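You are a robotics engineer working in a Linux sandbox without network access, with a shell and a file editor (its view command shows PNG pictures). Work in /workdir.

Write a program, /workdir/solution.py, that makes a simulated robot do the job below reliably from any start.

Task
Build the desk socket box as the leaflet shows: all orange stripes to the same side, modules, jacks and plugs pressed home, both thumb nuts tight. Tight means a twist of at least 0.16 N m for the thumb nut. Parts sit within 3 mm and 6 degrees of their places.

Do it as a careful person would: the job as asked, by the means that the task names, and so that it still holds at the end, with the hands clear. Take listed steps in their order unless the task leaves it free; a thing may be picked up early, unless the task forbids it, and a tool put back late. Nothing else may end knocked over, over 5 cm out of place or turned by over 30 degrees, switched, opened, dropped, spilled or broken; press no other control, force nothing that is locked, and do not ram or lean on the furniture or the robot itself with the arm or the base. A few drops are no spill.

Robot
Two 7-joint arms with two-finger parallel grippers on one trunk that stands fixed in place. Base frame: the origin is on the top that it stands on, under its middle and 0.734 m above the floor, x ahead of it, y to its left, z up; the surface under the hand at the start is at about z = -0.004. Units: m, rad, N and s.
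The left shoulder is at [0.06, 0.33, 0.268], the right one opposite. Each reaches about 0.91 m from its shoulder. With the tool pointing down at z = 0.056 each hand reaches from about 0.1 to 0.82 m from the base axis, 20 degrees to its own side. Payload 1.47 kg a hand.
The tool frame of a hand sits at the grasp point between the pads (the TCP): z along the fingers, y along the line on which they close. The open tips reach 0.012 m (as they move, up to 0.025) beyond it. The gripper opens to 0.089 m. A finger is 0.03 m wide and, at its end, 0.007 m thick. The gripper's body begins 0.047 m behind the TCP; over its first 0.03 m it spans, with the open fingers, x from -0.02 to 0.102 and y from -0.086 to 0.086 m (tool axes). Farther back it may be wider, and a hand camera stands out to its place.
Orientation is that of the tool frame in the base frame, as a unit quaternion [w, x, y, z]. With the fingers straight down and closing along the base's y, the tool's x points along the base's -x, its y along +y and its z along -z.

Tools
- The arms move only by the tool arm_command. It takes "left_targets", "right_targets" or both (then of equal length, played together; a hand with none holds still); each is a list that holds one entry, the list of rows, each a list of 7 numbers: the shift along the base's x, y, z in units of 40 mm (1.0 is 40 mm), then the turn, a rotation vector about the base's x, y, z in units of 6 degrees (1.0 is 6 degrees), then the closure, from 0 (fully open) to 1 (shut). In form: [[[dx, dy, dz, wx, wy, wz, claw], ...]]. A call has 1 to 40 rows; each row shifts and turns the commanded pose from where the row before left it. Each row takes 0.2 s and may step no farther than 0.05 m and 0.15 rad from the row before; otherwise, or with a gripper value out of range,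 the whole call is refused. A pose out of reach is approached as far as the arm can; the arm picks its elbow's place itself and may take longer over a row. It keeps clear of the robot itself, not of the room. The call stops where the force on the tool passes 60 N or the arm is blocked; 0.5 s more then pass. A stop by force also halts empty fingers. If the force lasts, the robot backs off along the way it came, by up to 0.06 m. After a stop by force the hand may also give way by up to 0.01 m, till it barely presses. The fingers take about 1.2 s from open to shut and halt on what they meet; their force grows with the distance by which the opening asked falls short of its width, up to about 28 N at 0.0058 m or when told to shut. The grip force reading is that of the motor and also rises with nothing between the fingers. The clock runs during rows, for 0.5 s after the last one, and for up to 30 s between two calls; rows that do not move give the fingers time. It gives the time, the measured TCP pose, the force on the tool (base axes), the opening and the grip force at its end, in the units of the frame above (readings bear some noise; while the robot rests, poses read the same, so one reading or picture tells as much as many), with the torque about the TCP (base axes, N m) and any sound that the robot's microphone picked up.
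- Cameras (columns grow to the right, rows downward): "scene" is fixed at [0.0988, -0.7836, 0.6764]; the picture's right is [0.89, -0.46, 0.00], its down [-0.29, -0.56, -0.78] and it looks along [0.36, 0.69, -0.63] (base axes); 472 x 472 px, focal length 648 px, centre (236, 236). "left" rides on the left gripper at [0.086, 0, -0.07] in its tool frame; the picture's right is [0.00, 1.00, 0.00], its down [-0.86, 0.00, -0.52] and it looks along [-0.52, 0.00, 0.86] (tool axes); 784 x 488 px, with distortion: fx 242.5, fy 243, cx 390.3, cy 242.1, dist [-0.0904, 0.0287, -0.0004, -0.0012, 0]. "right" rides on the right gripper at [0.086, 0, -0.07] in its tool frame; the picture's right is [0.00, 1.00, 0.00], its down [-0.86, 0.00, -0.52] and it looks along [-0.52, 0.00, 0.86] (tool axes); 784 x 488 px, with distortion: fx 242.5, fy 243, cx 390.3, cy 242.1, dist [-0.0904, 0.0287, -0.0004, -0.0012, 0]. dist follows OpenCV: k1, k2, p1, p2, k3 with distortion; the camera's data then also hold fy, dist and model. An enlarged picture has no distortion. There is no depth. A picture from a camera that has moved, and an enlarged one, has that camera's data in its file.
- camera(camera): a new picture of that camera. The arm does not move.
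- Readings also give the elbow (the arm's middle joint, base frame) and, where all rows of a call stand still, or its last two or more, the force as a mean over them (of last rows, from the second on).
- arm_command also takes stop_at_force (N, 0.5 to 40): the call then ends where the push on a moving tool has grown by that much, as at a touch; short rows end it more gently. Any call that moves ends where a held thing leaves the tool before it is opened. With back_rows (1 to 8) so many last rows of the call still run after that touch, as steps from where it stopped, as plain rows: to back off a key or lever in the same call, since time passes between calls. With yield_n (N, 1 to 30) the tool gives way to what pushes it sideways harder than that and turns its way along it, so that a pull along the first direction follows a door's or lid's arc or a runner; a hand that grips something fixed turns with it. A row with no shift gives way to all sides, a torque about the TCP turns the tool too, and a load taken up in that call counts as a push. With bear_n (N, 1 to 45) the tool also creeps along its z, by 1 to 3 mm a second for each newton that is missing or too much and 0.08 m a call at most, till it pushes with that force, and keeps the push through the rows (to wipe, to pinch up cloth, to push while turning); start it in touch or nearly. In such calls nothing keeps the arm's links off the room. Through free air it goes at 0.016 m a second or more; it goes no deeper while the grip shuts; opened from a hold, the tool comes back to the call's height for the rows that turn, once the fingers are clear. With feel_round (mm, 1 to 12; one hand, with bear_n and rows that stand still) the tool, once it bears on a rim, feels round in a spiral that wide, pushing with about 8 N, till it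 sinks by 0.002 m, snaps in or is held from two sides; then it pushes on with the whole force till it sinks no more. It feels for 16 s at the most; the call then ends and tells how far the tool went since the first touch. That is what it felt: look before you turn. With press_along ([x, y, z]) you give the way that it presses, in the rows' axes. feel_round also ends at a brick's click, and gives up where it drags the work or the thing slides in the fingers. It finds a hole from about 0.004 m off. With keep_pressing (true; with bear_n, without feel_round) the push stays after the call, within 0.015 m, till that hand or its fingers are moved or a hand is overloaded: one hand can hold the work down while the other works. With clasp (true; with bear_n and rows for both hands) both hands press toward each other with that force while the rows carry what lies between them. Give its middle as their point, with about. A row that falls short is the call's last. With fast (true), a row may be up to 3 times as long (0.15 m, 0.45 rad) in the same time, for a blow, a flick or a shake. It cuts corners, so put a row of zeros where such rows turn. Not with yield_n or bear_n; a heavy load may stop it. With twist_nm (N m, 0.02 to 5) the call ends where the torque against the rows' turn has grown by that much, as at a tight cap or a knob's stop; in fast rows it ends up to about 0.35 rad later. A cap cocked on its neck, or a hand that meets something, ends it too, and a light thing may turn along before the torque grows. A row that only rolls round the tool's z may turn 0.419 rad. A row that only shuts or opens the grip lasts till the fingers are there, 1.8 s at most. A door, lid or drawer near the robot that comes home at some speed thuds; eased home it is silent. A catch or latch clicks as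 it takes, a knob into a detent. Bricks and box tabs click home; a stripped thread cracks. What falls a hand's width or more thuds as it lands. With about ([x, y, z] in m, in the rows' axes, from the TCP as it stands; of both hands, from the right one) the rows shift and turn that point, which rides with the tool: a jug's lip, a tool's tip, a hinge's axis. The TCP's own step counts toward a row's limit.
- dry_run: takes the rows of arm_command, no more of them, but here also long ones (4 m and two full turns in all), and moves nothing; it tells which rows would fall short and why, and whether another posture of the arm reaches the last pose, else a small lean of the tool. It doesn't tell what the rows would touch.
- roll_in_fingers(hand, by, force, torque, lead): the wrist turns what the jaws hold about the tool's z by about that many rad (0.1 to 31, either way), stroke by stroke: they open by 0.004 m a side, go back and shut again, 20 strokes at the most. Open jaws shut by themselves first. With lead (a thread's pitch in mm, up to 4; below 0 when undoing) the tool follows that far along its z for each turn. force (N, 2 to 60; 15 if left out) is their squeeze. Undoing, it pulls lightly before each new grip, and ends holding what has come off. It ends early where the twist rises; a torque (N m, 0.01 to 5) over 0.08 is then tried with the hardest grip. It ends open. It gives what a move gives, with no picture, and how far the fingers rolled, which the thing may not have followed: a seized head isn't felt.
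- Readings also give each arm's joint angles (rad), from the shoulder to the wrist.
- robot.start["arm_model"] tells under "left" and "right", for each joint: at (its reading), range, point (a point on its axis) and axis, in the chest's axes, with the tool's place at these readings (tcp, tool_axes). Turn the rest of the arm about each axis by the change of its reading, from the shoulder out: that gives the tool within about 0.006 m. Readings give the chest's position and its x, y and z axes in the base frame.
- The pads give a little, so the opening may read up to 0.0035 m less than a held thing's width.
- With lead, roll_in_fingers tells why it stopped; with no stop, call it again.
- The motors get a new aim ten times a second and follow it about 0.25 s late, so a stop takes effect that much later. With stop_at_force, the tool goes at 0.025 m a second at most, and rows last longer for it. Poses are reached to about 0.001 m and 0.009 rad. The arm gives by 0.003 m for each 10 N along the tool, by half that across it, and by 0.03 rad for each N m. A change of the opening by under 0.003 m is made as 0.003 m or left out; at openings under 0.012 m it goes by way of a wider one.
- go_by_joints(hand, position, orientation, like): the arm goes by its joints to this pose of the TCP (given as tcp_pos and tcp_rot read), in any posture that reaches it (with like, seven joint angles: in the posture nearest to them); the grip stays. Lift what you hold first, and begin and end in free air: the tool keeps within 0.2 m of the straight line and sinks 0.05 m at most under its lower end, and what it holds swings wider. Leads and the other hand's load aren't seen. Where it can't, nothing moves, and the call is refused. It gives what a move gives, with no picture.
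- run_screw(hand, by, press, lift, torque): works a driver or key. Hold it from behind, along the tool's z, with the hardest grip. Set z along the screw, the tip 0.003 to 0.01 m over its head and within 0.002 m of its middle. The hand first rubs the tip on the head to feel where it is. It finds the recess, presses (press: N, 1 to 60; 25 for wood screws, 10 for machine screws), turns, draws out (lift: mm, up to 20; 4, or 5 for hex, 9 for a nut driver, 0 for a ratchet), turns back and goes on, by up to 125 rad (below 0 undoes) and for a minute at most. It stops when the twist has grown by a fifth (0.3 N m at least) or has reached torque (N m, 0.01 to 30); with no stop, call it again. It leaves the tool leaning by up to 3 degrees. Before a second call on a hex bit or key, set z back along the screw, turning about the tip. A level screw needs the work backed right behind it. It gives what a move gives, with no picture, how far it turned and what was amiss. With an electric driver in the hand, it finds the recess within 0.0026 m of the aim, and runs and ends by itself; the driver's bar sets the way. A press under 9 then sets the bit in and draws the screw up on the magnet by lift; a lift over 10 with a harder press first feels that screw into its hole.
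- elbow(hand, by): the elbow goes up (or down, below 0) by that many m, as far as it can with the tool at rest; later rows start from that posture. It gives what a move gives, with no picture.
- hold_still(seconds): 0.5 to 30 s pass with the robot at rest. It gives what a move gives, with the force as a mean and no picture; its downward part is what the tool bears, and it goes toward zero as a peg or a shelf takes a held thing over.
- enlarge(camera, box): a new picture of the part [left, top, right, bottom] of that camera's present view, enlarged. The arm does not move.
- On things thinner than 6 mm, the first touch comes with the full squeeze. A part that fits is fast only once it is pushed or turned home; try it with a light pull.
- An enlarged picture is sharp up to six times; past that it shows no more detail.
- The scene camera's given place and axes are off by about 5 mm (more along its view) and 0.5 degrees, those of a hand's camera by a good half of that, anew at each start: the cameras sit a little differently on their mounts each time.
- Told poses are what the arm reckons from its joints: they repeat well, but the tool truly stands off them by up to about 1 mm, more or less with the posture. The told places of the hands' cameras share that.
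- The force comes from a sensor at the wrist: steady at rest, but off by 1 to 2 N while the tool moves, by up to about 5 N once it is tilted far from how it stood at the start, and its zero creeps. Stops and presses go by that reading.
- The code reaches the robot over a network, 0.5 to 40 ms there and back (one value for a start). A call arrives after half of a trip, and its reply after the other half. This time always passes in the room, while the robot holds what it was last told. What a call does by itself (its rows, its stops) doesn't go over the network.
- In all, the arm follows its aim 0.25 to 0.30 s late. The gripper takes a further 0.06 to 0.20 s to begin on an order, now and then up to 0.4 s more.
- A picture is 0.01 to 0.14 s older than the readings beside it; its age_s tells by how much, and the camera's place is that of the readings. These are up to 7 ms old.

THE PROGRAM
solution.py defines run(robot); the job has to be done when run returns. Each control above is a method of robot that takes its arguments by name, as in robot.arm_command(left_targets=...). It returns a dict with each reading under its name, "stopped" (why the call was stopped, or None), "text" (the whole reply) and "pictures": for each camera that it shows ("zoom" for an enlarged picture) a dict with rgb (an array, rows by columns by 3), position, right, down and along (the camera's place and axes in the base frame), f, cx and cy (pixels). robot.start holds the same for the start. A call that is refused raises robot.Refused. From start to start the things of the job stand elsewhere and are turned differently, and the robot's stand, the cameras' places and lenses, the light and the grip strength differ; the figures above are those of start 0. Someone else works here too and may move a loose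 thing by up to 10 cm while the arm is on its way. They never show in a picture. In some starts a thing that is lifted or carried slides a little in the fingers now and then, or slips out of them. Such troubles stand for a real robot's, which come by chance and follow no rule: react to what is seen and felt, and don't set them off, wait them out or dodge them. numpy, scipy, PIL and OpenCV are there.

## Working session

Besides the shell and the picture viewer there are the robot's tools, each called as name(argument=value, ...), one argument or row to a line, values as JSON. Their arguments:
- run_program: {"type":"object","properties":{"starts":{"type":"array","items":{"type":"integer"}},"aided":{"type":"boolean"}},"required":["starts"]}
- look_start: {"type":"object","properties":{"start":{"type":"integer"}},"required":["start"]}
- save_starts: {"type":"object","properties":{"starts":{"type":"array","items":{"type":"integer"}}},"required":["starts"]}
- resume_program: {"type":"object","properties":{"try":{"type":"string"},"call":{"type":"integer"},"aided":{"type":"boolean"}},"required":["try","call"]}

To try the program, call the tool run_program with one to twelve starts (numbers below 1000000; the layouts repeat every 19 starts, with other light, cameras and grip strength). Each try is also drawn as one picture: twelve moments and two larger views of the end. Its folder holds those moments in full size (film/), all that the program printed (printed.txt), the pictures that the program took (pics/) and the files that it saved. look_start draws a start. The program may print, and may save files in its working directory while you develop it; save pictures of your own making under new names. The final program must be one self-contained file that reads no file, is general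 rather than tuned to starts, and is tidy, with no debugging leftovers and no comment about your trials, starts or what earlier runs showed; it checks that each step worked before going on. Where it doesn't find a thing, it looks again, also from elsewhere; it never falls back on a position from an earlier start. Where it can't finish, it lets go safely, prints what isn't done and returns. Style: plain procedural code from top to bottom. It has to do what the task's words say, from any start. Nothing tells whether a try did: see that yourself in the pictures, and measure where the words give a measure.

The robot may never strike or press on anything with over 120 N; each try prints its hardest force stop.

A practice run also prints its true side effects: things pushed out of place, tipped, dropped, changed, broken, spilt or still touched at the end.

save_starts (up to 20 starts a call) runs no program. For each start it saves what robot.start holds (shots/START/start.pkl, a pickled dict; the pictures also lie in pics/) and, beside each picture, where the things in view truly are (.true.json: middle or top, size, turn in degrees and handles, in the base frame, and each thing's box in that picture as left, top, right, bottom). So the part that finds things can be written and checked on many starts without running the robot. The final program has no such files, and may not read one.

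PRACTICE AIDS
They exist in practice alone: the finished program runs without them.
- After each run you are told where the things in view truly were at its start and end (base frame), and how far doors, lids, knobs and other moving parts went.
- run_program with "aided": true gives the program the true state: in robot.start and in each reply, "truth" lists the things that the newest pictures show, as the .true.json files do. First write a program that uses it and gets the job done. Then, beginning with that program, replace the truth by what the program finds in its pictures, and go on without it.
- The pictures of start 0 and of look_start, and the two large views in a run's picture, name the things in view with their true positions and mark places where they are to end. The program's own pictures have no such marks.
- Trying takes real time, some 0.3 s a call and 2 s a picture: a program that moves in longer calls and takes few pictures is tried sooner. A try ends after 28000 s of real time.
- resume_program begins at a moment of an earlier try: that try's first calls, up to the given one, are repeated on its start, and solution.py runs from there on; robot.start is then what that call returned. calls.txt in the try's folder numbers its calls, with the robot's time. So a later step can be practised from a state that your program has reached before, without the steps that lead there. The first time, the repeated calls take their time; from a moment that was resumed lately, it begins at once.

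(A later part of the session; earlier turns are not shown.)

```bash
cd /workdir && cat src/60_find.py
```

```text
# ---------------------------------------------------------------- finding things in a picture

HUES = dict(red=(359, 17), orange=(21, 13), wood=(33, 12), yellow=(45, 14), brass=(42, 14), green=(115, 45), blue=(222, 24), purple=(272, 26))
WORK_AREA = np.array([(-0.04, -0.82), (0.76, 0.82)])
SURE = 0.5  # the least rating of a true sighting
RESTING = np.array([10 * MM, 10 * MM, 0.7 * MM, 0.7 * DEG, 0.7 * DEG, 20 * DEG])  # how free a pose on the desk is


def ramp(value, zero, one):
    return np.clip((value - zero) / (one - zero), 0, 1)


def screen_off(cell, view, *ignore):
    """Tells the view what may hide things in it."""
    arm = view["arm"]
    screens = [(view["tool"], box) for box in hand_screens(view["width"])]
    screens += [(t, box + np.array([[-1], [1]]) * 0.8 * margin * (margin > 0.02)) for t, box, margin in solids(cell, *ignore)]
    if arm.held and arm.held not in ignore:
        screens += [(view["tool"] @ arm.in_hand, box) for box in arm.held.shape["boxes"]]
    set_screens(view, screens)


def open_desk(cell, view):
    """At a quarter of the picture's size: where it shows nothing that is known."""
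    rows, columns = view["levels"][2].shape[:2]
    points = onto_level(view, 4.0 * np.stack(np.meshgrid(np.arange(columns), np.arange(rows)), -1).reshape(-1, 2), cell.desk)
    inside = ((points[:, :2] > WORK_AREA[0]) & (points[:, :2] < WORK_AREA[1])).all(1) & (room_at(points, backdrop(cell)) > 0)
    return (inside & unscreened(view, points, 2 * MM)).reshape(rows, columns)


def judge_paints(cell, view, *ignore):
    """Adds to the view, for each paint, how much each pixel looks like it, and what but the ignored may hide things."""
    screen_off(cell, view)
    small = view["levels"][2]
    plain = open_desk(cell, view) & (small.min(2) > 0.8 * small.max(2))
    hue, tint, light = cv2.split(cv2.cvtColor(view["levels"][0] / 255, cv2.COLOR_RGB2HSV))
    light = light * 255 / np.median(small.max(2)[plain] if plain.sum() > 300 else small.max(2))
    like = {paint: np.exp(-(((hue - at + 180) % 360 - 180) / width) ** 4) * ramp(tint, 0.14, 0.28) for paint, (at, width) in HUES.items()}
    like["desk"] = like["steel"] = like["pin"] = dull = ramp(tint, 0.36, 0.2)
    like["hole"] = ramp(light, 0.85, 0.55)
    like["black"] = like["hole"] * ramp(tint * light, 0.25, 0.15)
    like["white"] = dull * ramp(light, 0.95, 1.35)
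    like["grey"] = dull * ramp(light, 0.35, 0.6) * ramp(light, 1.7, 1.35)
    like["print"] = ramp(cv2.dilate(cv2.morphologyEx(light, cv2.MORPH_BLACKHAT, np.ones((9, 9))) / (light + 0.5), np.ones((45, 45))), 0.06, 0.14)
    view["like"] = np.array([like[paint] for paint in PAINT], np.float32)
    screen_off(cell, view, *ignore)


def likeness(view, paints, pixels):
    column, row = (np.minimum(np.maximum(pixels[..., i] + 0.5, 0), view["size"][i] - 1).astype(int) for i in (0, 1))
    return view["like"][paints, row, column]


def facing(view, points, normals):
    """How much of each bit of surface the camera sees; faces in the light count most."""
    return np.maximum((unit(view["camera"][:3, 3] - points) * normals).sum(-1), 0) * (0.6 + 0.4 * normals[..., 2])


def in_sight(view, shape, t):
    """The share of a shape's near side that is in the picture and unhidden, and how well its paints agree there."""
    skin = shape["skin"]
    points = apply(t, skin["points"])
    weight = skin["areas"] * facing(view, points, skin["normals"] @ t[:3, :3].T)
    weight *= ~hidden(points, view["camera"][:3, 3], t, shape["boxes"], -0.4 * MM)
    seen = weight * visible_points(view, shape, t, points)
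    if not seen.any():
        return 0.0, 0.0
    area = np.bincount(skin["paints"], seen)
    agreed = np.bincount(skin["paints"], seen * likeness(view, skin["paints"], project(view, points)))
    return seen.sum() / weight.sum(), (agreed / np.sqrt(area + 1e-12)).sum() / np.sqrt(area).sum()


def rated_fit(view, shape, guess, span, trust=0.0):
    """A shape's fitted pose and its rating from 0 to 1, by its edges and, the less it is trusted to be there, its paints."""
    t, share = fit_pose(view, shape, guess, span, np.maximum(RESTING, span))
    sight, agreement = in_sight(view, shape, t)
    return share * (trust + (1 - trust) * agreement) * min(1, sight / 0.7), t


def patches_of(view, paint):
    """The outlines of the patches of a paint, by a loose and by a strict measure."""
    masks = [(view["like"][list(PAINT).index(paint)] > least).astype(np.uint8) for least in (0.45, 0.95)]
    return [contour for mask in masks
            for contour in cv2.findContours(cv2.morphologyEx(mask, cv2.MORPH_CLOSE, np.ones((5, 5))), cv2.RETR_EXTERNAL, cv2.CHAIN_APPROX_SIMPLE)[0]]


def long_guesses(view, paint, z, reach, side):
    """Poses of a long thing whose edge at y = side, from -reach to reach, borders a patch of this paint; with that patch."""
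    for contour in patches_of(view, paint):
        ring = onto_level(view, cv2.approxPolyDP(contour, 3, True)[:, 0].astype(float), z)
        for a, b in zip(ring, np.roll(ring, -1, 0)):
            if 0.08 < np.linalg.norm(b - a) < 2.2 * reach:
                along = unit(b - a)
                axes = np.column_stack([along, np.cross(Z, along), Z])
                on_line = (ring[np.abs((ring - a) @ axes[:, 1]) < 8 * MM] - a) @ along
                for end, s in ((a + on_line.min() * along, -1), (a + on_line.max() * along, 1)):
                    if unscreened(view, end + s * 0.015 * along[None])[0]:
                        yield pose(axes, end - axes @ (s * reach, side, 0)), contour


def covered(view, shape, t, contour):
    """The share of a patch of the picture that a shape would cover."""
    patch = cv2.drawContours(np.zeros(view["size"][::-1], np.uint8), [contour], 0, 1, -1)
    pixels = np.argwhere(patch)[::1 + int(patch.sum()) // 500, ::-1].astype(float)
    return hidden(onto_level(view, pixels, t[2, 3] - 0.01), view["camera"][:3, 3], t, shape["boxes"], 3 * MM).mean()


def find_long(cell, view, thing):
    """Looks for the housing, the stand or the leaflet, which faces the robot from behind the work."""
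    paint, height, reach, side, lean = dict(housing=("orange", DECK * MM, 0.145, -0.029, 0), stand=("wood", 0.027, 0.095, -0.025, 0),
                                            leaflet=("white", 0.002, 0.211, 0, LEAFLET_LEAN))[thing.name]
    screen_off(cell, view, thing)
    lift = 1 * MM if cell.housing.rating == 1 else 12 * MM
    span, sigma = (10 * MM, 10 * MM, lift, 0, 0, 2.5 * DEG), (0.02, 0.02, lift, 0.003, 0.003, 0.1)
    best = 0.0, None
    for guess, contour in long_guesses(view, paint, cell.desk + height, reach, side):
        guess = shifted(guess, -Z * height) @ pose(turn(-X * lean))
        if in_sight(view, thing.shape, guess)[1] > 0.4 and (not lean or guess[1, 0] < -0.8 and guess[0, 3] > 0.38):
            t, share = fit_pose(view, thing.shape, guess, span, sigma)
            sight, agreement = in_sight(view, thing.shape, t)
            rating = share * agreement * min(1, sight / 0.4) * (agreement if lean else covered(view, thing.shape, t, contour))
            best = max(best, (rating, t), key=lambda found: found[0])
    log("  long", thing.name, best[0])  # dev
    if best[0] > max(0.4, thing.rating):
        thing.rating, thing.pose = best


def spots_of(cell, view, free, paint):
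    """Places on the desk where the unexplained part of the picture shows a blob of this paint."""
    like = cv2.resize(view["like"][list(PAINT).index(paint)], free.shape[::-1], interpolation=cv2.INTER_AREA) * free
    middle = onto_level(view, view["size"][None] / 2, cell.desk)
    scale = view["f"] / 4 / apply(inverse(view["camera"]), middle)[0, 2]
    if paint in ("black", "white"):
        like -= cv2.morphologyEx(like, cv2.MORPH_OPEN, np.ones((2 * int(scale * 0.04) + 1,) * 2))
    blurred = cv2.GaussianBlur(like, (0, 0), scale * dict(black=7, white=7, orange=2).get(paint, 4) * MM)
    size = 2 * int(scale * 0.012) + 3
    rows, columns = np.nonzero((blurred == cv2.dilate(blurred, np.ones((size, size)))) & (blurred > 0.4))
    order = np.argsort(-blurred[rows, columns])[:12]
    return 4.0 * np.column_stack([columns, rows])[order]


def rough_poses(cell, view, shape, rests, pixel):
    """The few resting poses near a pixel in which a shape's paints fit the picture best."""
    skin, found = shape["sketch"], []
    spins = np.array([pose(turn(Z * yaw)) for yaw in np.arange(0, 360, 15) * DEG])
    span = 0.55 * (shape["hi"] - shape["lo"]).max()
    steps = grid((-span, -span, 0), (span, span, 0), span / 5.5)
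    for rest in rests:
        height = apply(rest, shape["middle"])[2]
        spot = onto_level(view, pixel[None], cell.desk + height)[0]
        poses = spins @ rest
        poses[:, :3, 3] = spot - poses[:, :3, :3] @ shape["middle"]
        points = spread_over(poses, skin["points"])
        weight = skin["areas"] * facing(view, points, np.einsum("nij,bj->nbi", poses[:, :3, :3], skin["normals"]))
        used = weight.any(0)
        moves = project(view, spot + steps) - project(view, spot)
        like = likeness(view, skin["paints"][used], project(view, points[:, used])[:, None] + moves[None, :, None])
        scores = np.einsum("nsb,nb->ns", like - 0.5, weight[:, used])
        best, step = scores.max(1), scores.argmax(1)
        peaks = (best >= np.roll(best, 1)) & (best > np.roll(best, -1)) | (best == best.max())
        found += [(best[n], shifted(poses[n], steps[step[n]])) for n in np.nonzero(peaks & (best > 0.15 * weight.sum(1)))[0]]
    found.sort(key=lambda guess: -guess[0])
    return [t for score, t in found if score > 0.8 * found[0][0]][:4]


def centre_of(thing):
    return apply(thing.pose, thing.shape["middle"])


def settled(cell, shape, t):
    """Pose t, laid squarely on the desk if it nearly lies so."""
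    down = max((t[:3, :3] @ rest[2, :3] for rest in shape["rests"]), key=lambda up: up[2])
    laid = nudged(t, np.r_[0, 0, 0, np.cross(down, Z)], apply(t, shape["middle"]))
    gap = bottom_of(shape, laid) - cell.desk
    return shifted(laid, -Z * gap) if down[2] > np.cos(5 * DEG) and abs(gap) < 5 * MM else t


def lies_as_usual(name, t):
    return abs(t[2, :3] @ KINDS[name].lies) > 0.9 and t[2, 2] > -0.9


def spun(shape, t, quarters):
    """Pose t, turned by quarter turns about the shape's most upright axis."""
    axis = t[:3, np.argmax(np.abs(t[2, :3]))]
    return nudged(t, np.r_[0, 0, 0, axis * quarters * np.pi / 2], apply(t, shape["boxes"][0].mean(0)))


def best_turned(view, names, t, span, trust=0.0):
    """The best rated of these kinds of part, at pose t or quarter turns from it: rating, name and pose."""
    best = 0.0, names[0], t
    for _ in range(2):
        start = best[2]
        for name, quarters in itertools.product(names, range(4)):
            rating, fitted = rated_fit(view, SHAPES[name], spun(SHAPES[name], start, quarters), span, trust)
            if rating > best[0] * 1.03:
                best = rating, name, fitted
        if off_by(best[2], start) < 0.05:
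            break
    return best


def sunk(shape, t, boxes):
    """The share of a shape's bulk that lies inside the boxes."""
    bulk = np.vstack([grid(*box, 1.5 * shape["spacing"]) for box in shape["boxes"]])
    return (room_at(apply(t, bulk), boxes) < -2.5 * MM).mean()


def identify(cell, view, pixel, paint):
    """What lies on the desk at a pixel of this paint: rating, name and pose."""
    best, taken = (0.0, None, None), obstacles(cell)
    names = [name for name, kind in KINDS.items() if paint in kind.paints]
    for usual in (True, False):
        for name in names:
            shape = SHAPES[name]
            for guess in rough_poses(cell, view, shape, [t for t in shape["rests"] if lies_as_usual(name, t) == usual], pixel):
                if sunk(shape, guess, taken) < 0.3:
                    rating, t = rated_fit(view, shape, guess, (5 * MM, 5 * MM, 0, 0, 0, 10 * DEG))
                    best = max(best, (rating * (1 if usual else 0.85) * (sunk(shape, t, taken) < 0.1), name, t), key=lambda guess: guess[0])
        if best[0] > SURE + 0.1:
            break
    if best[0] > SURE - 0.15:
        rating, name, t = best_turned(view, best[1:2], best[2], (3 * MM, 3 * MM, 0, 0, 0, 4 * DEG))
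        best = max(best, (rating * (1 if lies_as_usual(name, t) else 0.85), name, t), key=lambda guess: guess[0])
    return best


def lose(part):
    part.last_seen, part.pose, part.rating, part.seated = centre_of(part), None, 0.0, False


def find_in_seat(cell, view, part):
    """Looks whether a missing part is in the seat that it was last brought to."""
    home, span = cell.housing.pose @ part.seat, (2 * MM, 2 * MM, 2 * MM, 0, 0, 3 * DEG)
    screen_off(cell, view)
    rating = max(rated_fit(view, part.shape, shifted(home, Z * height), span)[0] for height in np.arange(0, part.kind.guided, 3 * MM))
    log("  in seat", part.name, rating)  # dev
    if rating > SURE:
        part.pose, part.rating, part.seated = home, rating, True


def find_parts(cell, view):
    """Checks the loose parts that should be in the view, and puts a name to whatever else lies there."""
    for part in cell.parts:
        if part.pose is None and part.seat is not None and part is not view["arm"].held:
            find_in_seat(cell, view, part)
    loose, seen = [part for part in cell.parts if not part.seated and part is not view["arm"].held], []
    doubtful = []
    for part in loose:
        guesses = [settled(cell, part.shape, part.pose)] if part.pose is not None else []
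        if part.name == "stick light" and not guesses and cell.stand.pose is not None:
            guesses = [cell.stand.pose @ pose(place=(x, 0, 0.015)) for x in (-0.07, 0.07)]
        for guess in guesses:
            screen_off(cell, view, part)
            if in_sight(view, part.shape, guess)[0] > 0.7:
                rating, t = rated_fit(view, part.shape, guess, (5 * MM, 5 * MM, 0, 0, 0, 8 * DEG), 0.4 * (len(guesses) == 1))
                log("  check", part.name, rating)  # dev
                if rating > SURE:
                    part.pose, part.rating = t, rating
                    seen.append(part)
                elif len(guesses) == 1:
                    doubtful += [(part, guess)] * bool(rating > 0.6 * SURE)
                    lose(part)
    for paint in ("blue", "white", "red", "green", "purple", "yellow", "orange", "black"):
        screen_off(cell, view)
        for pixel in spots_of(cell, view, open_desk(cell, view), paint):
            screen_off(cell, view)
            waiting = [part for part in loose if paint in KINDS[part.name].paints and part not in seen]
            if waiting and unscreened(view, onto_level(view, pixel[None], cell.desk + 3 * MM))[0]:
                rating, name, t = identify(cell, view, pixel, paint)
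                log("  blob", paint, pixel, name, rating)  # dev
                part = min((part for part in waiting if part.name == name), key=lambda part: part.rating, default=None)
                if part and rating > np.clip(part.rating, SURE, 0.7):
                    part.pose, part.rating = t, rating
                    seen.append(part)
    for part, guess in doubtful:
        if part.pose is None and sunk(part.shape, guess, solids(cell, cell.stand)) < 0.1:
            part.pose = guess


def take_in(cell, view):
    """Learns what it can from a picture of the desk."""
    judge_paints(cell, view)
    if any(part.name == "stick light" and part.pose is None and part is not view["arm"].held for part in cell.parts):
        cell.stand.rating = min(cell.stand.rating, SURE)
    for thing in (cell.housing, cell.stand):
        if thing.rating < 0.6:
            find_long(cell, view, thing)
            if thing is cell.housing and thing.pose is not None:
                cell.desk = thing.pose[2, 3]
    if cell.housing.rating == 1:
        find_parts(cell, view)


def find_leaflet(cell):
    """Looks ahead from well back, where the leaflet can't be in the way, till two pictures agree on its place."""
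    leaflet, found = new_thing("leaflet", 0), []
    for y in (-0.05, 0.1, -0.2, 0.2, -0.3, 0.0):
        arm = go_and_look(cell, np.array([0.52, found[-1][1, 3] if leaflet.rating else y, 0.05]), 0.48)
        view = view_of(cell, arm, corners((0.42, -0.6, 0), (0.6, 0.6, 0.1)))
        judge_paints(cell, view)
        leaflet.rating = 0.0
        find_long(cell, view, leaflet)
        take_in(cell, view)
        if leaflet.rating and any(off_by(t, leaflet.pose) < 0.02 for t in found):
            cell.leaflet.pose = leaflet.pose
            return
        found += [leaflet.pose] * bool(leaflet.rating)
    raise Setback("can't find the leaflet")


def search(cell, wanted, looks):
    """Looks over the desk, where they most likely are, till the wanted things are found."""
    spots = grid((0.04, -0.75, 0), (0.72, 0.75, 0), 0.03) + Z * (cell.desk + 0.015)
    usual = np.exp(-(((spots[:, :2] - (0.34, -0.05)) / (0.3, 0.55)) ** 2).sum(1))
    apart = np.linalg.norm(spots[:, None] - spots, axis=2)
    unseen = np.ones(len(spots))
    for _ in range(looks):
        missing = [thing for thing in wanted if thing.pose is None]
        if not missing:
            return
        chance = usual + sum(20 * np.exp(-((spots - thing.last_seen) ** 2).sum(1) / 0.1 ** 2) for thing in missing if thing.last_seen is not None)
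        chance *= room_at(spots, obstacles(cell, *cell.parts)) > 0.01
        best = np.argmax(np.exp(-(apart / 0.15) ** 4) @ (chance * unseen))
        unseen[apart[best] < 0.15] *= 0.5
        log("search", [thing.name for thing in missing], spots[best])  # dev
        try:
            arm = go_and_look(cell, spots[best], 0.36)
        except Setback:
            continue
        view = view_of(cell, arm, spots[apart[best] < 0.2])
        take_in(cell, view)
        screen_off(cell, view, *cell.parts)
        for step in corners((-0.02, -0.02, 0), (0.02, 0.02, 0))[::2]:
            unseen[unscreened(view, spots + step)] *= 0.55


def seated_parts(cell):
    return [part for part in cell.parts if part.seated]


def move_housing(cell, t):
    cell.housing.pose = level(t)
    for part in seated_parts(cell):
        part.pose = cell.housing.pose @ part.seat


def assembly(cell, *ignore):
    """The shape of the housing with all that sits in it."""
    shapes = [(cell.housing.shape, np.eye(4))] + [(part.shape, part.seat) for part in seated_parts(cell) if part not in ignore]
    tables = [dict(shape["edges"], **{end: apply(t, shape["edges"][end]) for end in ("a", "b")},
                   **{side: shape["edges"][side] @ t[:3, :3].T for side in ("n1", "n2")}) for shape, t in shapes]
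    boxes = np.vstack([np.sort(apply(t, shape["boxes"]), 1) for shape, t in shapes])
    return dict(cell.housing.shape, boxes=boxes, spacing=5 * MM, edges={key: np.concatenate([table[key] for table in tables]) for key in tables[0]})


def measure_housing(cell):
    """Fixes the housing's pose, and with it the desk's height, once two pictures of all of it agree."""
    housing, before = cell.housing, None
    span, sigma = (8 * MM, 8 * MM, 3 * MM, 0, 0, 2 * DEG), (0.02, 0.02, 0.01, 0.003, 0.003, 0.1)
    for _ in range(4):
        arm = go_and_look(cell, apply(housing.pose, Z * 0.04), 0.3)
        view = view_of(cell, arm, apply(housing.pose, hull_points(housing.shape) * (1.3, 1, 1)))
        screen_off(cell, view, housing, *seated_parts(cell))
        shape = assembly(cell)
        t, share = max((fit_pose(view, shape, housing.pose @ pose(place=X * 0.012 * i), span, sigma) for i in range(-10, 11)), key=lambda fit: fit[1])
        log("housing", t[:3, 3] / MM, turn_between(np.eye(4), t) / DEG, share)  # dev
        if share > 0.6 and before is not None and off_by(t, before) < 4 * MM:
            move_housing(cell, line(t, before, 3)[1])
            cell.desk, housing.rating = housing.pose[2, 3], 1.0
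            return take_in(cell, view)
        if share > 0.5:
            before = t
            move_housing(cell, t)
    lose(housing)
    raise Setback("the housing isn't where it seemed to be")
```

```bash
cd /workdir && cat src/80_handle.py src/85_nuts.py
```

```text
# ---------------------------------------------------------------- picking up and putting down

def around(shape, t, margin):
    return apply(t, corners(shape["lo"] - margin, shape["hi"] + margin))


def descend(cell, arm, target, force, slowly=6 * MM):
    """Moves the tool over the target and down to it, the last bit slowly, or till it touches something."""
    over = shifted(target, Z * max(arm.tool[2, 3] - target[2, 3] - 2 * MM, 0))
    near = shifted(target, Z * min(slowly, over[2, 3] - target[2, 3]))
    rows = rows_through(arm.tool, [over, near], arm.opening, 5 * MM) + rows_through(near, [target], arm.opening, 1.5 * MM)
    return command(cell, arm, rows, stop_at_force=force)


def rise(cell, arm, height):
    return glide(cell, arm, shifted(arm.tool, Z * min(height, 6 * MM)), shifted(arm.tool, Z * height), stride=0.015)


def nearest_alike(part, t, wanted):
    """Pose t, or one in which the part looks the same, nearest to the wanted pose."""
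    return min(alike(part, t), key=lambda other: off_by(other, wanted))


def inspect(cell, arm, part):
    """Looks closely at a part on the desk and at its surroundings; it has to be there, and be what it seemed."""
    middle = centre_of(part)
    take_in(cell, view_of(cell, arm, middle + corners((-0.07, -0.07, 0), (0.07, 0.07, 0))))
    if part.pose is None or np.linalg.norm(centre_of(part) - middle) > 0.02:
        raise Setback("the %s isn't where it was" % part.name)
    view = view_of(cell, arm, around(part.shape, part.pose, 8 * MM))
    judge_paints(cell, view, part)
    names = [part.name] + [name for family in (MODULES, JACKS) if part.name in family for name in family if name != part.name]
    flat, t = rated_fit(view, part.shape, settled(cell, part.shape, part.pose), (3 * MM, 3 * MM, 1 * MM, 0, 0, 5 * DEG), 0.5)
    tilted, leaning = rated_fit(view, part.shape, t, (3 * MM, 3 * MM, 3 * MM, 8 * DEG, 8 * DEG, 5 * DEG), 0.5)
    rating, name, t = best_turned(view, names, leaning if tilted > flat + 0.2 else t, (2 * MM, 2 * MM, 0, 0, 0, 3 * DEG), 0.5)
    for shift in corners((-6 * MM, -6 * MM, 0), (6 * MM, 6 * MM, 0))[::2] if rating < 0.7 else []:
        other = best_turned(view, [name], shifted(settled(cell, part.shape, part.pose), shift), (6 * MM, 6 * MM, 0, 0, 0, 10 * DEG), 0.5)
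        if other[0] > rating + 0.1:
            rating, name, t = other
    log("inspect", part.name, "->", name, rating, flat, tilted, (t[:3, 3] - part.pose[:3, 3]) / MM, turn_between(part.pose, t) / DEG)  # dev
    if name != part.name or rating < 0.8 * SURE:
        lose(part)
        raise Setback("the %s isn't what it seemed" % part.name)
    part.pose, part.rating = t, rating


def look_at_load(cell, arm):
    """Finds how the held part sits in the fingers; it counts as having slid only where that fits the picture much better."""
    part, middle = arm.held, apply(arm.in_hand, arm.held.shape["middle"])
    view = view_of(cell, arm, around(part.shape, arm.tool @ arm.in_hand, 8 * MM))
    view["camera"] = arm.camera
    set_screens(view, [(np.eye(4), box) for box in hand_screens(arm.width)])
    span = np.array([4 * MM, 0.8 * MM, 4 * MM, 1.5 * DEG, 6 * DEG, 1.5 * DEG])
    t, share = fit_pose(view, part.shape, arm.in_hand, 0.3 * span, (0.15 * MM, 0.1 * MM, 0.15 * MM, 0.2 * DEG, 0.2 * DEG, 0.1 * DEG))
    slides = [np.array([x * MM, 0, z * MM, 0, angle * DEG, 0]) for x, z in ((0, 0), (0, 7), (-6, 3), (6, 3)) for angle in (-11, 0, 11)]
    slid, better = max((fit_pose(view, part.shape, nudged(arm.in_hand, slide, middle), span, 0.4 * span) for slide in slides),
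                       key=lambda fit: fit[1] - 3 * off_by(fit[0], t))
    log("load", part.name, share, (apply(t, part.shape["middle"]) - middle) / MM, turn_between(arm.in_hand, t) / DEG, "or", better, (apply(slid, part.shape["middle"]) - middle) / MM, turn_between(arm.in_hand, slid)[1] / DEG)  # dev
    if better > share + 0.15 + 3 * off_by(slid, t):
        log("SLID")  # dev
        t, share = slid, better
    if share < 0.4:
        raise Setback("can't see how the %s sits in the fingers" % part.name)
    arm.in_hand = nearest_alike(part, t, arm.in_hand)


def pick(cell, part, move):
    """Takes a part from the desk by the planned grasp."""
    arm, tool = move.arm, move.start @ move.grasp
    lowest = heights(tool[None], np.array([move.width]))[0]
    reach(cell, arm, shifted(tool, Z * (max(top_of(part.shape, part.pose) + 0.012, cell.desk + 0.048) - lowest)), move.width + SPARE)
    inspect(cell, arm, part)
    start = nearest_alike(part, part.pose, move.start)
    tool = start @ move.grasp
    if off_by(start, move.start) > 0.035 or hand_gaps(tool[None], move.width + SPARE, obstacles(cell, part))[0] < -1 * MM:
        raise Setback("the %s needs another grasp" % part.name)
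    arrived(arm, descend(cell, arm, tool, 6), tool, 3.5 * MM)
    set_opening(cell, arm, 0)
    log("gripped", part.name, arm.width / MM, "of", move.width / MM, "off", (arm.tool[:3, 3] - tool[:3, 3]) / MM, turn_between(tool, arm.tool) / DEG, arm.force, DEV["reply"][arm.hand + "_grip_force"])  # dev
    if not -4.5 * MM < arm.width - move.width < 1.5 * MM:
        lose(part)
        raise Setback("the fingers missed the %s" % part.name)
    arm.held, arm.in_hand, arm.grip_width = part, inverse(arm.tool) @ start, arm.width
    arm.in_hand = nudged(arm.in_hand, np.r_[0, -apply(arm.in_hand, move.grasp[:3, 3])[1], 0, np.cross(arm.in_hand[:3, :3] @ move.grasp[:3, 1], Y)], np.zeros(3))
    lose(part)
    if rise(cell, arm, 0.05)["stopped"]:
        raise Setback("the %s didn't come up" % part.name)
    look_at_load(cell, arm)


def let_go(cell, arm, spare):
    """Opens the fingers by a little and draws them up off the part, which stays as it is."""
    part = arm.held
    part.pose, part.rating, arm.held = arm.tool @ arm.in_hand, SURE, None
    set_opening(cell, arm, min(arm.width + 1.5 * MM + spare, WIDEST))
    rise(cell, arm, max(top_of(part.shape, part.pose) + 0.012 - heights(arm.tool[None], np.array([arm.width]))[0], 0.012))


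def put_down(cell, arm, spot):
    """Sets the held part down on the desk in this pose."""
    part = arm.held
    reach(cell, arm, shifted(spot, Z * 0.05) @ inverse(arm.in_hand))
    look_at_load(cell, arm)
    take_in(cell, view_of(cell, arm, apply(spot, part.shape["middle"]) + corners((-0.06, -0.06, 0), (0.06, 0.06, 0))))
    tool, boxes = spot @ inverse(arm.in_hand), solids(cell)
    if min(hand_gaps(tool[None], arm.width + SPARE, boxes)[0], load_gaps(tool[None], part.shape, arm.in_hand, boxes)[0]) < -1 * MM:
        raise Setback("there is no room to put the %s down" % part.name)
    for force in (3, 5):
        if arm.tool[2, 3] > tool[2, 3] + 3 * MM:
            descend(cell, arm, shifted(tool, -Z * 3 * MM), force, 7 * MM)
    log("put down", part.name, (arm.tool[2, 3] - tool[2, 3]) / MM, arm.force)  # dev
    if arm.tool[2, 3] > tool[2, 3] + 0.018:
        raise Setback("something lies where the %s was to be put down" % part.name)
    let_go(cell, arm, SPARE)
    part.pose = shifted(part.pose, Z * (cell.desk - bottom_of(part.shape, part.pose)))


# ---------------------------------------------------------------- seating and pressing

FIRMEST = 47  # N, more than any push fit takes


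def look_at_seat(cell, arm, seat, *ignore):
    """Fixes the housing's pose from a close picture of what is round a seat."""
    housing, middle = cell.housing, seat[:3, 3] * (1, 1, 0) + Z * 0.05
    at_end = abs(middle[0]) > 0.15
    view = view_of(cell, arm, apply(housing.pose, middle + corners((-0.04, -0.036, -0.05 * at_end), (0.04, 0.036, 0))))
    screen_off(cell, view, housing, *seated_parts(cell), *ignore)
    shape, guess = dict(assembly(cell, *ignore), middle=middle, spacing=2.5 * MM), shifted(housing.pose, Z * (cell.desk - housing.pose[2, 3]))
    span, sigma = (5 * MM, 5 * MM, 0.7 * MM, 0, 0, 1.5 * DEG), (4 * MM, 4 * MM, 0.4 * MM, 0, 0, 1 * DEG)
    t, share = fit_pose(view, shape, guess, span, sigma)
    for step in SPREAD[1:25] * (0.012, 0.012, 0, 0, 0, 3 * DEG) if share < 0.7 else []:
        other, better = fit_pose(view, shape, nudged(guess, step, apply(guess, middle)), span, sigma)
        if better > share + 0.03:
            t, share = other, better
    log("seat seen", share, (apply(t, middle) - apply(guess, middle)) / MM, turn_between(housing.pose, t)[2] / DEG)  # dev
    if share < 0.4:
        raise Setback("the housing isn't where it was")
    move_housing(cell, t)
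    return view


def over_seat(cell, arm, seat, height):
    """The pose of the tool that holds its part this high over the seat."""
    return shifted(cell.housing.pose @ seat, Z * height) @ inverse(arm.in_hand)


def height_over(cell, arm, seat):
    return (arm.tool @ arm.in_hand)[2, 3] - (cell.housing.pose @ seat)[2, 3]


def line_up(cell, arm, seat):
    """Brings the held part just over where it enters, checking both by sight."""
    entry = arm.held.kind.entry
    reach(cell, arm, over_seat(cell, arm, seat, entry + 0.014))
    for _ in range(3):
        look_at_load(cell, arm)
        look_at_seat(cell, arm, seat)
        if off_by(arm.tool, over_seat(cell, arm, seat, entry + 0.014)) < 3.5 * MM:
            break
        travel(cell, arm, over_seat(cell, arm, seat, entry + 0.014))
    room = hand_gaps(over_seat(cell, arm, seat, arm.held.kind.proud)[None], arm.width + 3 * MM, obstacles(cell))[0]
    if room < -1.5 * MM:
        raise Setback("the %s sits badly in the fingers" % arm.held.name)
    glide(cell, arm, *[over_seat(cell, arm, seat, entry + height) for height in (9 * MM, 3.5 * MM)], stride=2 * MM, stop_at_force=8)


def insert(cell, arm, seat):
    """Lowers the held part into its seat, feeling for the hole where it meets a rim; tells whether it may be let go."""
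    kind, unloaded = arm.held.kind, arm.force
    log("lined up", (inverse(cell.housing.pose @ seat) @ arm.tool @ arm.in_hand)[:3, 3] / MM, turn_between(cell.housing.pose @ seat, arm.tool @ arm.in_hand) / DEG, "lean", np.arccos(-arm.tool[2, 2]) / DEG)  # dev
    stages = kind.entry + 1.5 * MM, kind.entry - 4 * MM, kind.proud
    glide(cell, arm, *[over_seat(cell, arm, seat, height) for height in stages], stride=1.6 * MM, stop_at_force=12)
    log("inserted", (inverse(cell.housing.pose @ seat) @ arm.tool @ arm.in_hand)[:3, 3] / MM, arm.force)  # dev
    for force in (14, 20, 26):
        height = height_over(cell, arm, seat)
        if height < kind.guided:
            break
        if force > 14 and height > 0.78 * kind.entry:
            stay(cell, arm, 3, bear_n=10, feel_round=3, press_along=[0, 0, -1])
            log("felt", (inverse(cell.housing.pose @ seat) @ arm.tool @ arm.in_hand)[:3, 3] / MM, arm.force)  # dev
        else:
            nudge(cell, arm, Z * (kind.proud - height - 0.4 * MM * (force - 10)), 1.6 * MM, stop_at_force=force)
            log("pushed", (inverse(cell.housing.pose @ seat) @ arm.tool @ arm.in_hand)[:3, 3] / MM, arm.force)  # dev
    if height_over(cell, arm, seat) > kind.guided:
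        return False
    if arm.held.name == "stick light":  # it is too slim to stand under a finger tip
        push_till_snap(cell, arm, unloaded)
    return True


def press_poses(part):
    """Poses of the tool whose finger tips stand on the middle of a part's top; on the switch they stand either side of the rocker."""
    top = part.shape["boxes"][part.kind.grip, 1, 2] if part.name in MODULES else part.shape["hi"][2]
    width, yaws = (0.028, (90, 270)) if part.name == "switch module" else (0.0, range(0, 360, 30))
    stances = [(0, 0), (0, -6), (0, 6)] + [(lean, -12.5 * np.sign(lean)) for lean in (-40, -30, -20, -10, 10, 20, 30)]
    found = [(pose(turn(Z * yaw * DEG) @ DOWN @ turn(Y * lean * DEG), Z * (top + 3.5 * MM)) @ pose(place=(-x * MM, 0, 3.5 * MM - tip_of(width))),
              width, 0.01 * x ** 2 + 0.5 * (yaw % 90 > 0)) for yaw in yaws for lean, x in stances]
    poses, widths, flaws = map(np.array, zip(*found))
    return Record(poses=poses, widths=widths, flaws=flaws, groups=np.arange(len(poses)))


def push_till_snap(cell, arm, unloaded):
    """Pushes down, harder and harder till a snap is heard or the force is spent, and eases off.
    The arm gives outward under the load, so it is steered back all the while."""
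    start, pushed, snaps = arm.tool[:3, 3], np.zeros(3), cell.heard.count("snap")
    inward = unit((arm.shoulder - start) * (1, 1, 0))
    for _ in range(12):
        force = arm.force - unloaded
        if force[2] > FIRMEST or cell.heard.count("snap") > snaps or arm.tool[2, 3] < start[2] - 0.018:
            break
        step = (start - arm.tool[:3, 3] + force * 0.5 * MM) * (1, 1, 0) + (0.2 * inward - Z) * 4.5 * MM
        if arm.opening:  # loaded fingers are left as they stand
            arm.opening = arm.width
        pushed = (pushed + step) * (not nudge(cell, arm, step, 1.3 * MM)["stopped"])
        log("pressed", (arm.tool[:3, 3] - start) / MM, arm.force - unloaded, arm.width / MM, pushed / MM, pushed @ inward / MM)  # dev
    nudge(cell, arm, Z * 4 * MM * (not arm.held) + Z * (arm.tool[2, 3] - start[2]) - pushed, 6 * MM)


def press(cell, part):
    """Presses a part home with the finger tips, and then feels that it has stayed down."""
    presses, home = press_poses(part), cell.housing.pose @ part.seat
    costs = hold_costs(cell, part, home[None], presses, 0, 2 * MM)[0] + presses.flaws + part.setbacks * cell.dice.random(len(presses.poses))
    costs += [[3 * off_by(arm.tool, home @ t) for t in presses.poses] for arm in cell.arms]
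    side, best = np.unravel_index(np.argmin(costs), costs.shape)
    if np.isinf(costs[side, best]):
        raise Setback("found no way to press the %s" % part.name)
    arm, tool = cell.arms[side], home @ presses.poses[best]
    reach(cell, arm, shifted(tool, Z * (part.kind.entry + 4 * MM)), presses.widths[best])
    unloaded = arm.force
    for pushes in range(4):
        descend(cell, arm, shifted(tool, -Z * 6 * MM), 4, 0.016)
        proud = arm.tool[2, 3] - tool[2, 3]
        log("press touch", (arm.tool[:3, 3] - tool[:3, 3]) / MM, arm.force - unloaded)  # dev
        part.home = -3 * MM < proud < 2.2 * MM if "snap" in cell.heard else pushes > 1 and abs(proud) < 1 * MM
        if part.home or proud < -3 * MM or pushes == 3:
            break
        push_till_snap(cell, arm, unloaded)
    rise(cell, arm, 0.02)
    if proud < -3 * MM:
        lose(part)
    if not part.home:
        raise Setback("the %s isn't home" % part.name)


# ---------------------------------------------------------------- the thumb nuts

NUT_GRIP = 4.5 * MM  # how far down a nut the finger tips take it
NUT_OPENING = 0.031
TWIST = 0.28  # N m, with a reserve over the 0.16 asked for
LEAD = 1 * MM
START_TURN = 60 * DEG


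def turning_pose(cell, seat, yaw, shift, height):
    """The tool on a nut at this height over its seat, shifted along the fingers' width."""
    level_of_tool = seat[:3, 3] + Z * (max(height, 0.5 * MM) + SHAPES["thumb nut"]["hi"][2] - NUT_GRIP + tip_of(0.024))
    return cell.housing.pose @ pose(turn(Z * yaw) @ DOWN, level_of_tool) @ pose(place=X * shift)


def longest_stroke(cell, nut, seat):
    """The arm, the shift and the yaws of the longest clockwise stroke in which the hand keeps off everything."""
    yaws, found = -np.arange(0, 360, 5) * DEG, []
    for shift in (0, -9 * MM, 9 * MM):
        tools = np.array([turning_pose(cell, seat, yaw, shift, 0) for yaw in yaws])
        grasps = Record(poses=tools, widths=np.full(len(yaws), 0.024), groups=np.arange(len(yaws)))
        for arm, costs in zip(cell.arms, hold_costs(cell, nut, pose()[None], grasps, NUT_OPENING - 0.024, 1 * MM)[0]):
            for first, yaw in enumerate(yaws):
                free = np.roll(costs, -first)[:49]
                steps = (np.logical_and.accumulate(free < 3).sum() - 1) // 6 * 6
                found += [(steps - free[:steps + 1].mean() - 200 * abs(shift), arm, shift, yaw + yaws[:steps + 1])] * bool(steps > 0)
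    if not found:
        raise Setback("there is no room to turn the nut")
    return max(found, key=lambda stroke: stroke[0])[1:]


def nut_height(cell, arm, nut, seat):
    """Sees how high the nut stands on its stud."""
    view = look_at_seat(cell, arm, seat, nut)
    screen_off(cell, view, nut, cell.housing, *[part for part in cell.parts if part.name == "end cap"])
    home = cell.housing.pose @ seat
    guesses = [home @ pose(turn(Z * yaw * DEG), Z * height * MM) for yaw in (0, 10, 20) for height in (1, 5)]
    t, share = max((fit_pose(view, nut.shape, guess, (1 * MM, 1 * MM, 3 * MM, 0, 0, 6 * DEG), (0.2 * MM, 0.2 * MM, 0.01, 0, 0, 0.3)) for guess in guesses), key=lambda fit: fit[1])
    log("nut seen", share, (inverse(home) @ t)[:3, 3] / MM, turn_between(home, t)[2] / DEG % 30)  # dev
    if share < 0.45:
        lose(nut)
        raise Setback("the nut isn't on its stud")
    nut.pose = t
    return t[2, 3] - home[2, 3]


def start_nut(cell, arm, seat):
    """Sets the held nut on its stud and turns it under a light push; tells whether it then stands a pull."""
    glide(cell, arm, *[over_seat(cell, arm, seat, height) for height in (10 * MM, 2 * MM)], stride=1.3 * MM, stop_at_force=5)
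    log("nut touch", (inverse(cell.housing.pose @ seat) @ arm.tool @ arm.in_hand)[:3, 3] / MM)  # dev
    if height_over(cell, arm, seat) > arm.held.kind.guided:
        stay(cell, arm, 3, bear_n=6, feel_round=3, press_along=[0, 0, -1])
        log("nut felt", (inverse(cell.housing.pose @ seat) @ arm.tool @ arm.in_hand)[:3, 3] / MM)  # dev
    unloaded, axis = arm.force, (arm.tool @ arm.in_hand)[:3, 3]
    glide(cell, arm, *[nudged(arm.tool, np.r_[0, 0, -3 * MM, 0, 0, -angle], axis) for angle in np.linspace(0, START_TURN, 8)], stride=1.6 * MM)
    nudge(cell, arm, Z * 6 * MM, 1.6 * MM)
    pull = unloaded[2] - arm.force[2]
    log("nut pull", pull, (inverse(cell.housing.pose @ seat) @ arm.tool @ arm.in_hand)[:3, 3] / MM)  # dev
    nudge(cell, arm, -Z * 3 * MM, 1.6 * MM)
    return pull > 2


def tighten(cell, nut):
    """Screws a started nut down stroke by stroke, till it has twice stood up to the full twist."""
    seat = nut.seat
    arm, shift, yaws = longest_stroke(cell, nut, seat)
    log("strokes", arm.hand, shift, yaws[[0, -1]] / DEG)  # dev
    reach(cell, arm, turning_pose(cell, seat, yaws[0], shift, 0.02), NUT_OPENING)
    height, stands, unseen = 0.0, 0, np.inf
    for _ in range(int(10 * 2 * np.pi / np.ptp(yaws))):
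        if unseen > 6 or stands:
            height, unseen = nut_height(cell, arm, nut, seat), 0.0
        if stands == 2:
            break
        poses = [turning_pose(cell, seat, yaw, shift, height - LEAD * (yaws[0] - yaw) / (2 * np.pi)) for yaw in np.arange(yaws[0], yaws[-1] - DEG, -7.5 * DEG)]
        if off_by(arm.tool, poses[0]) > 1.5 * MM:
            glide(cell, arm, poses[0], stride=4 * MM, stop_at_force=6)
        set_opening(cell, arm, 0)
        stopped = glide(cell, arm, *poses[1:], twist_nm=TWIST)["stopped"]
        done = int(np.argmin([off_by(arm.tool, t) for t in poses]))
        log("stroke", done * 7.5, bool(stopped), height / MM, arm.force, arm.moment[2], arm.width / MM, DEV["reply"][arm.hand + "_grip_force"], (arm.tool[:3, 3] - poses[done][:3, 3]) / MM)  # dev
        stands = (stands * (done < 5) + 1) * bool(stopped)
        height, unseen = height - LEAD * done / 48, unseen + done * 7.5 * DEG
        set_opening(cell, arm, NUT_OPENING)
        back = [turning_pose(cell, seat, yaw, shift, height) for yaw in np.linspace(yaws[0] - done * 7.5 * DEG, yaws[0], done // 3 + 2)[1:]]
        command(cell, arm, rows_through(arm.tool, back, arm.opening, 0.045, 0.44), fast=True)
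    log("tightened", stands, height / MM)  # dev
    rise(cell, arm, 0.03)
    nut.home = stands == 2 and height < 1.2 * MM
    if not nut.home:
        raise Setback("the nut isn't tight")
```

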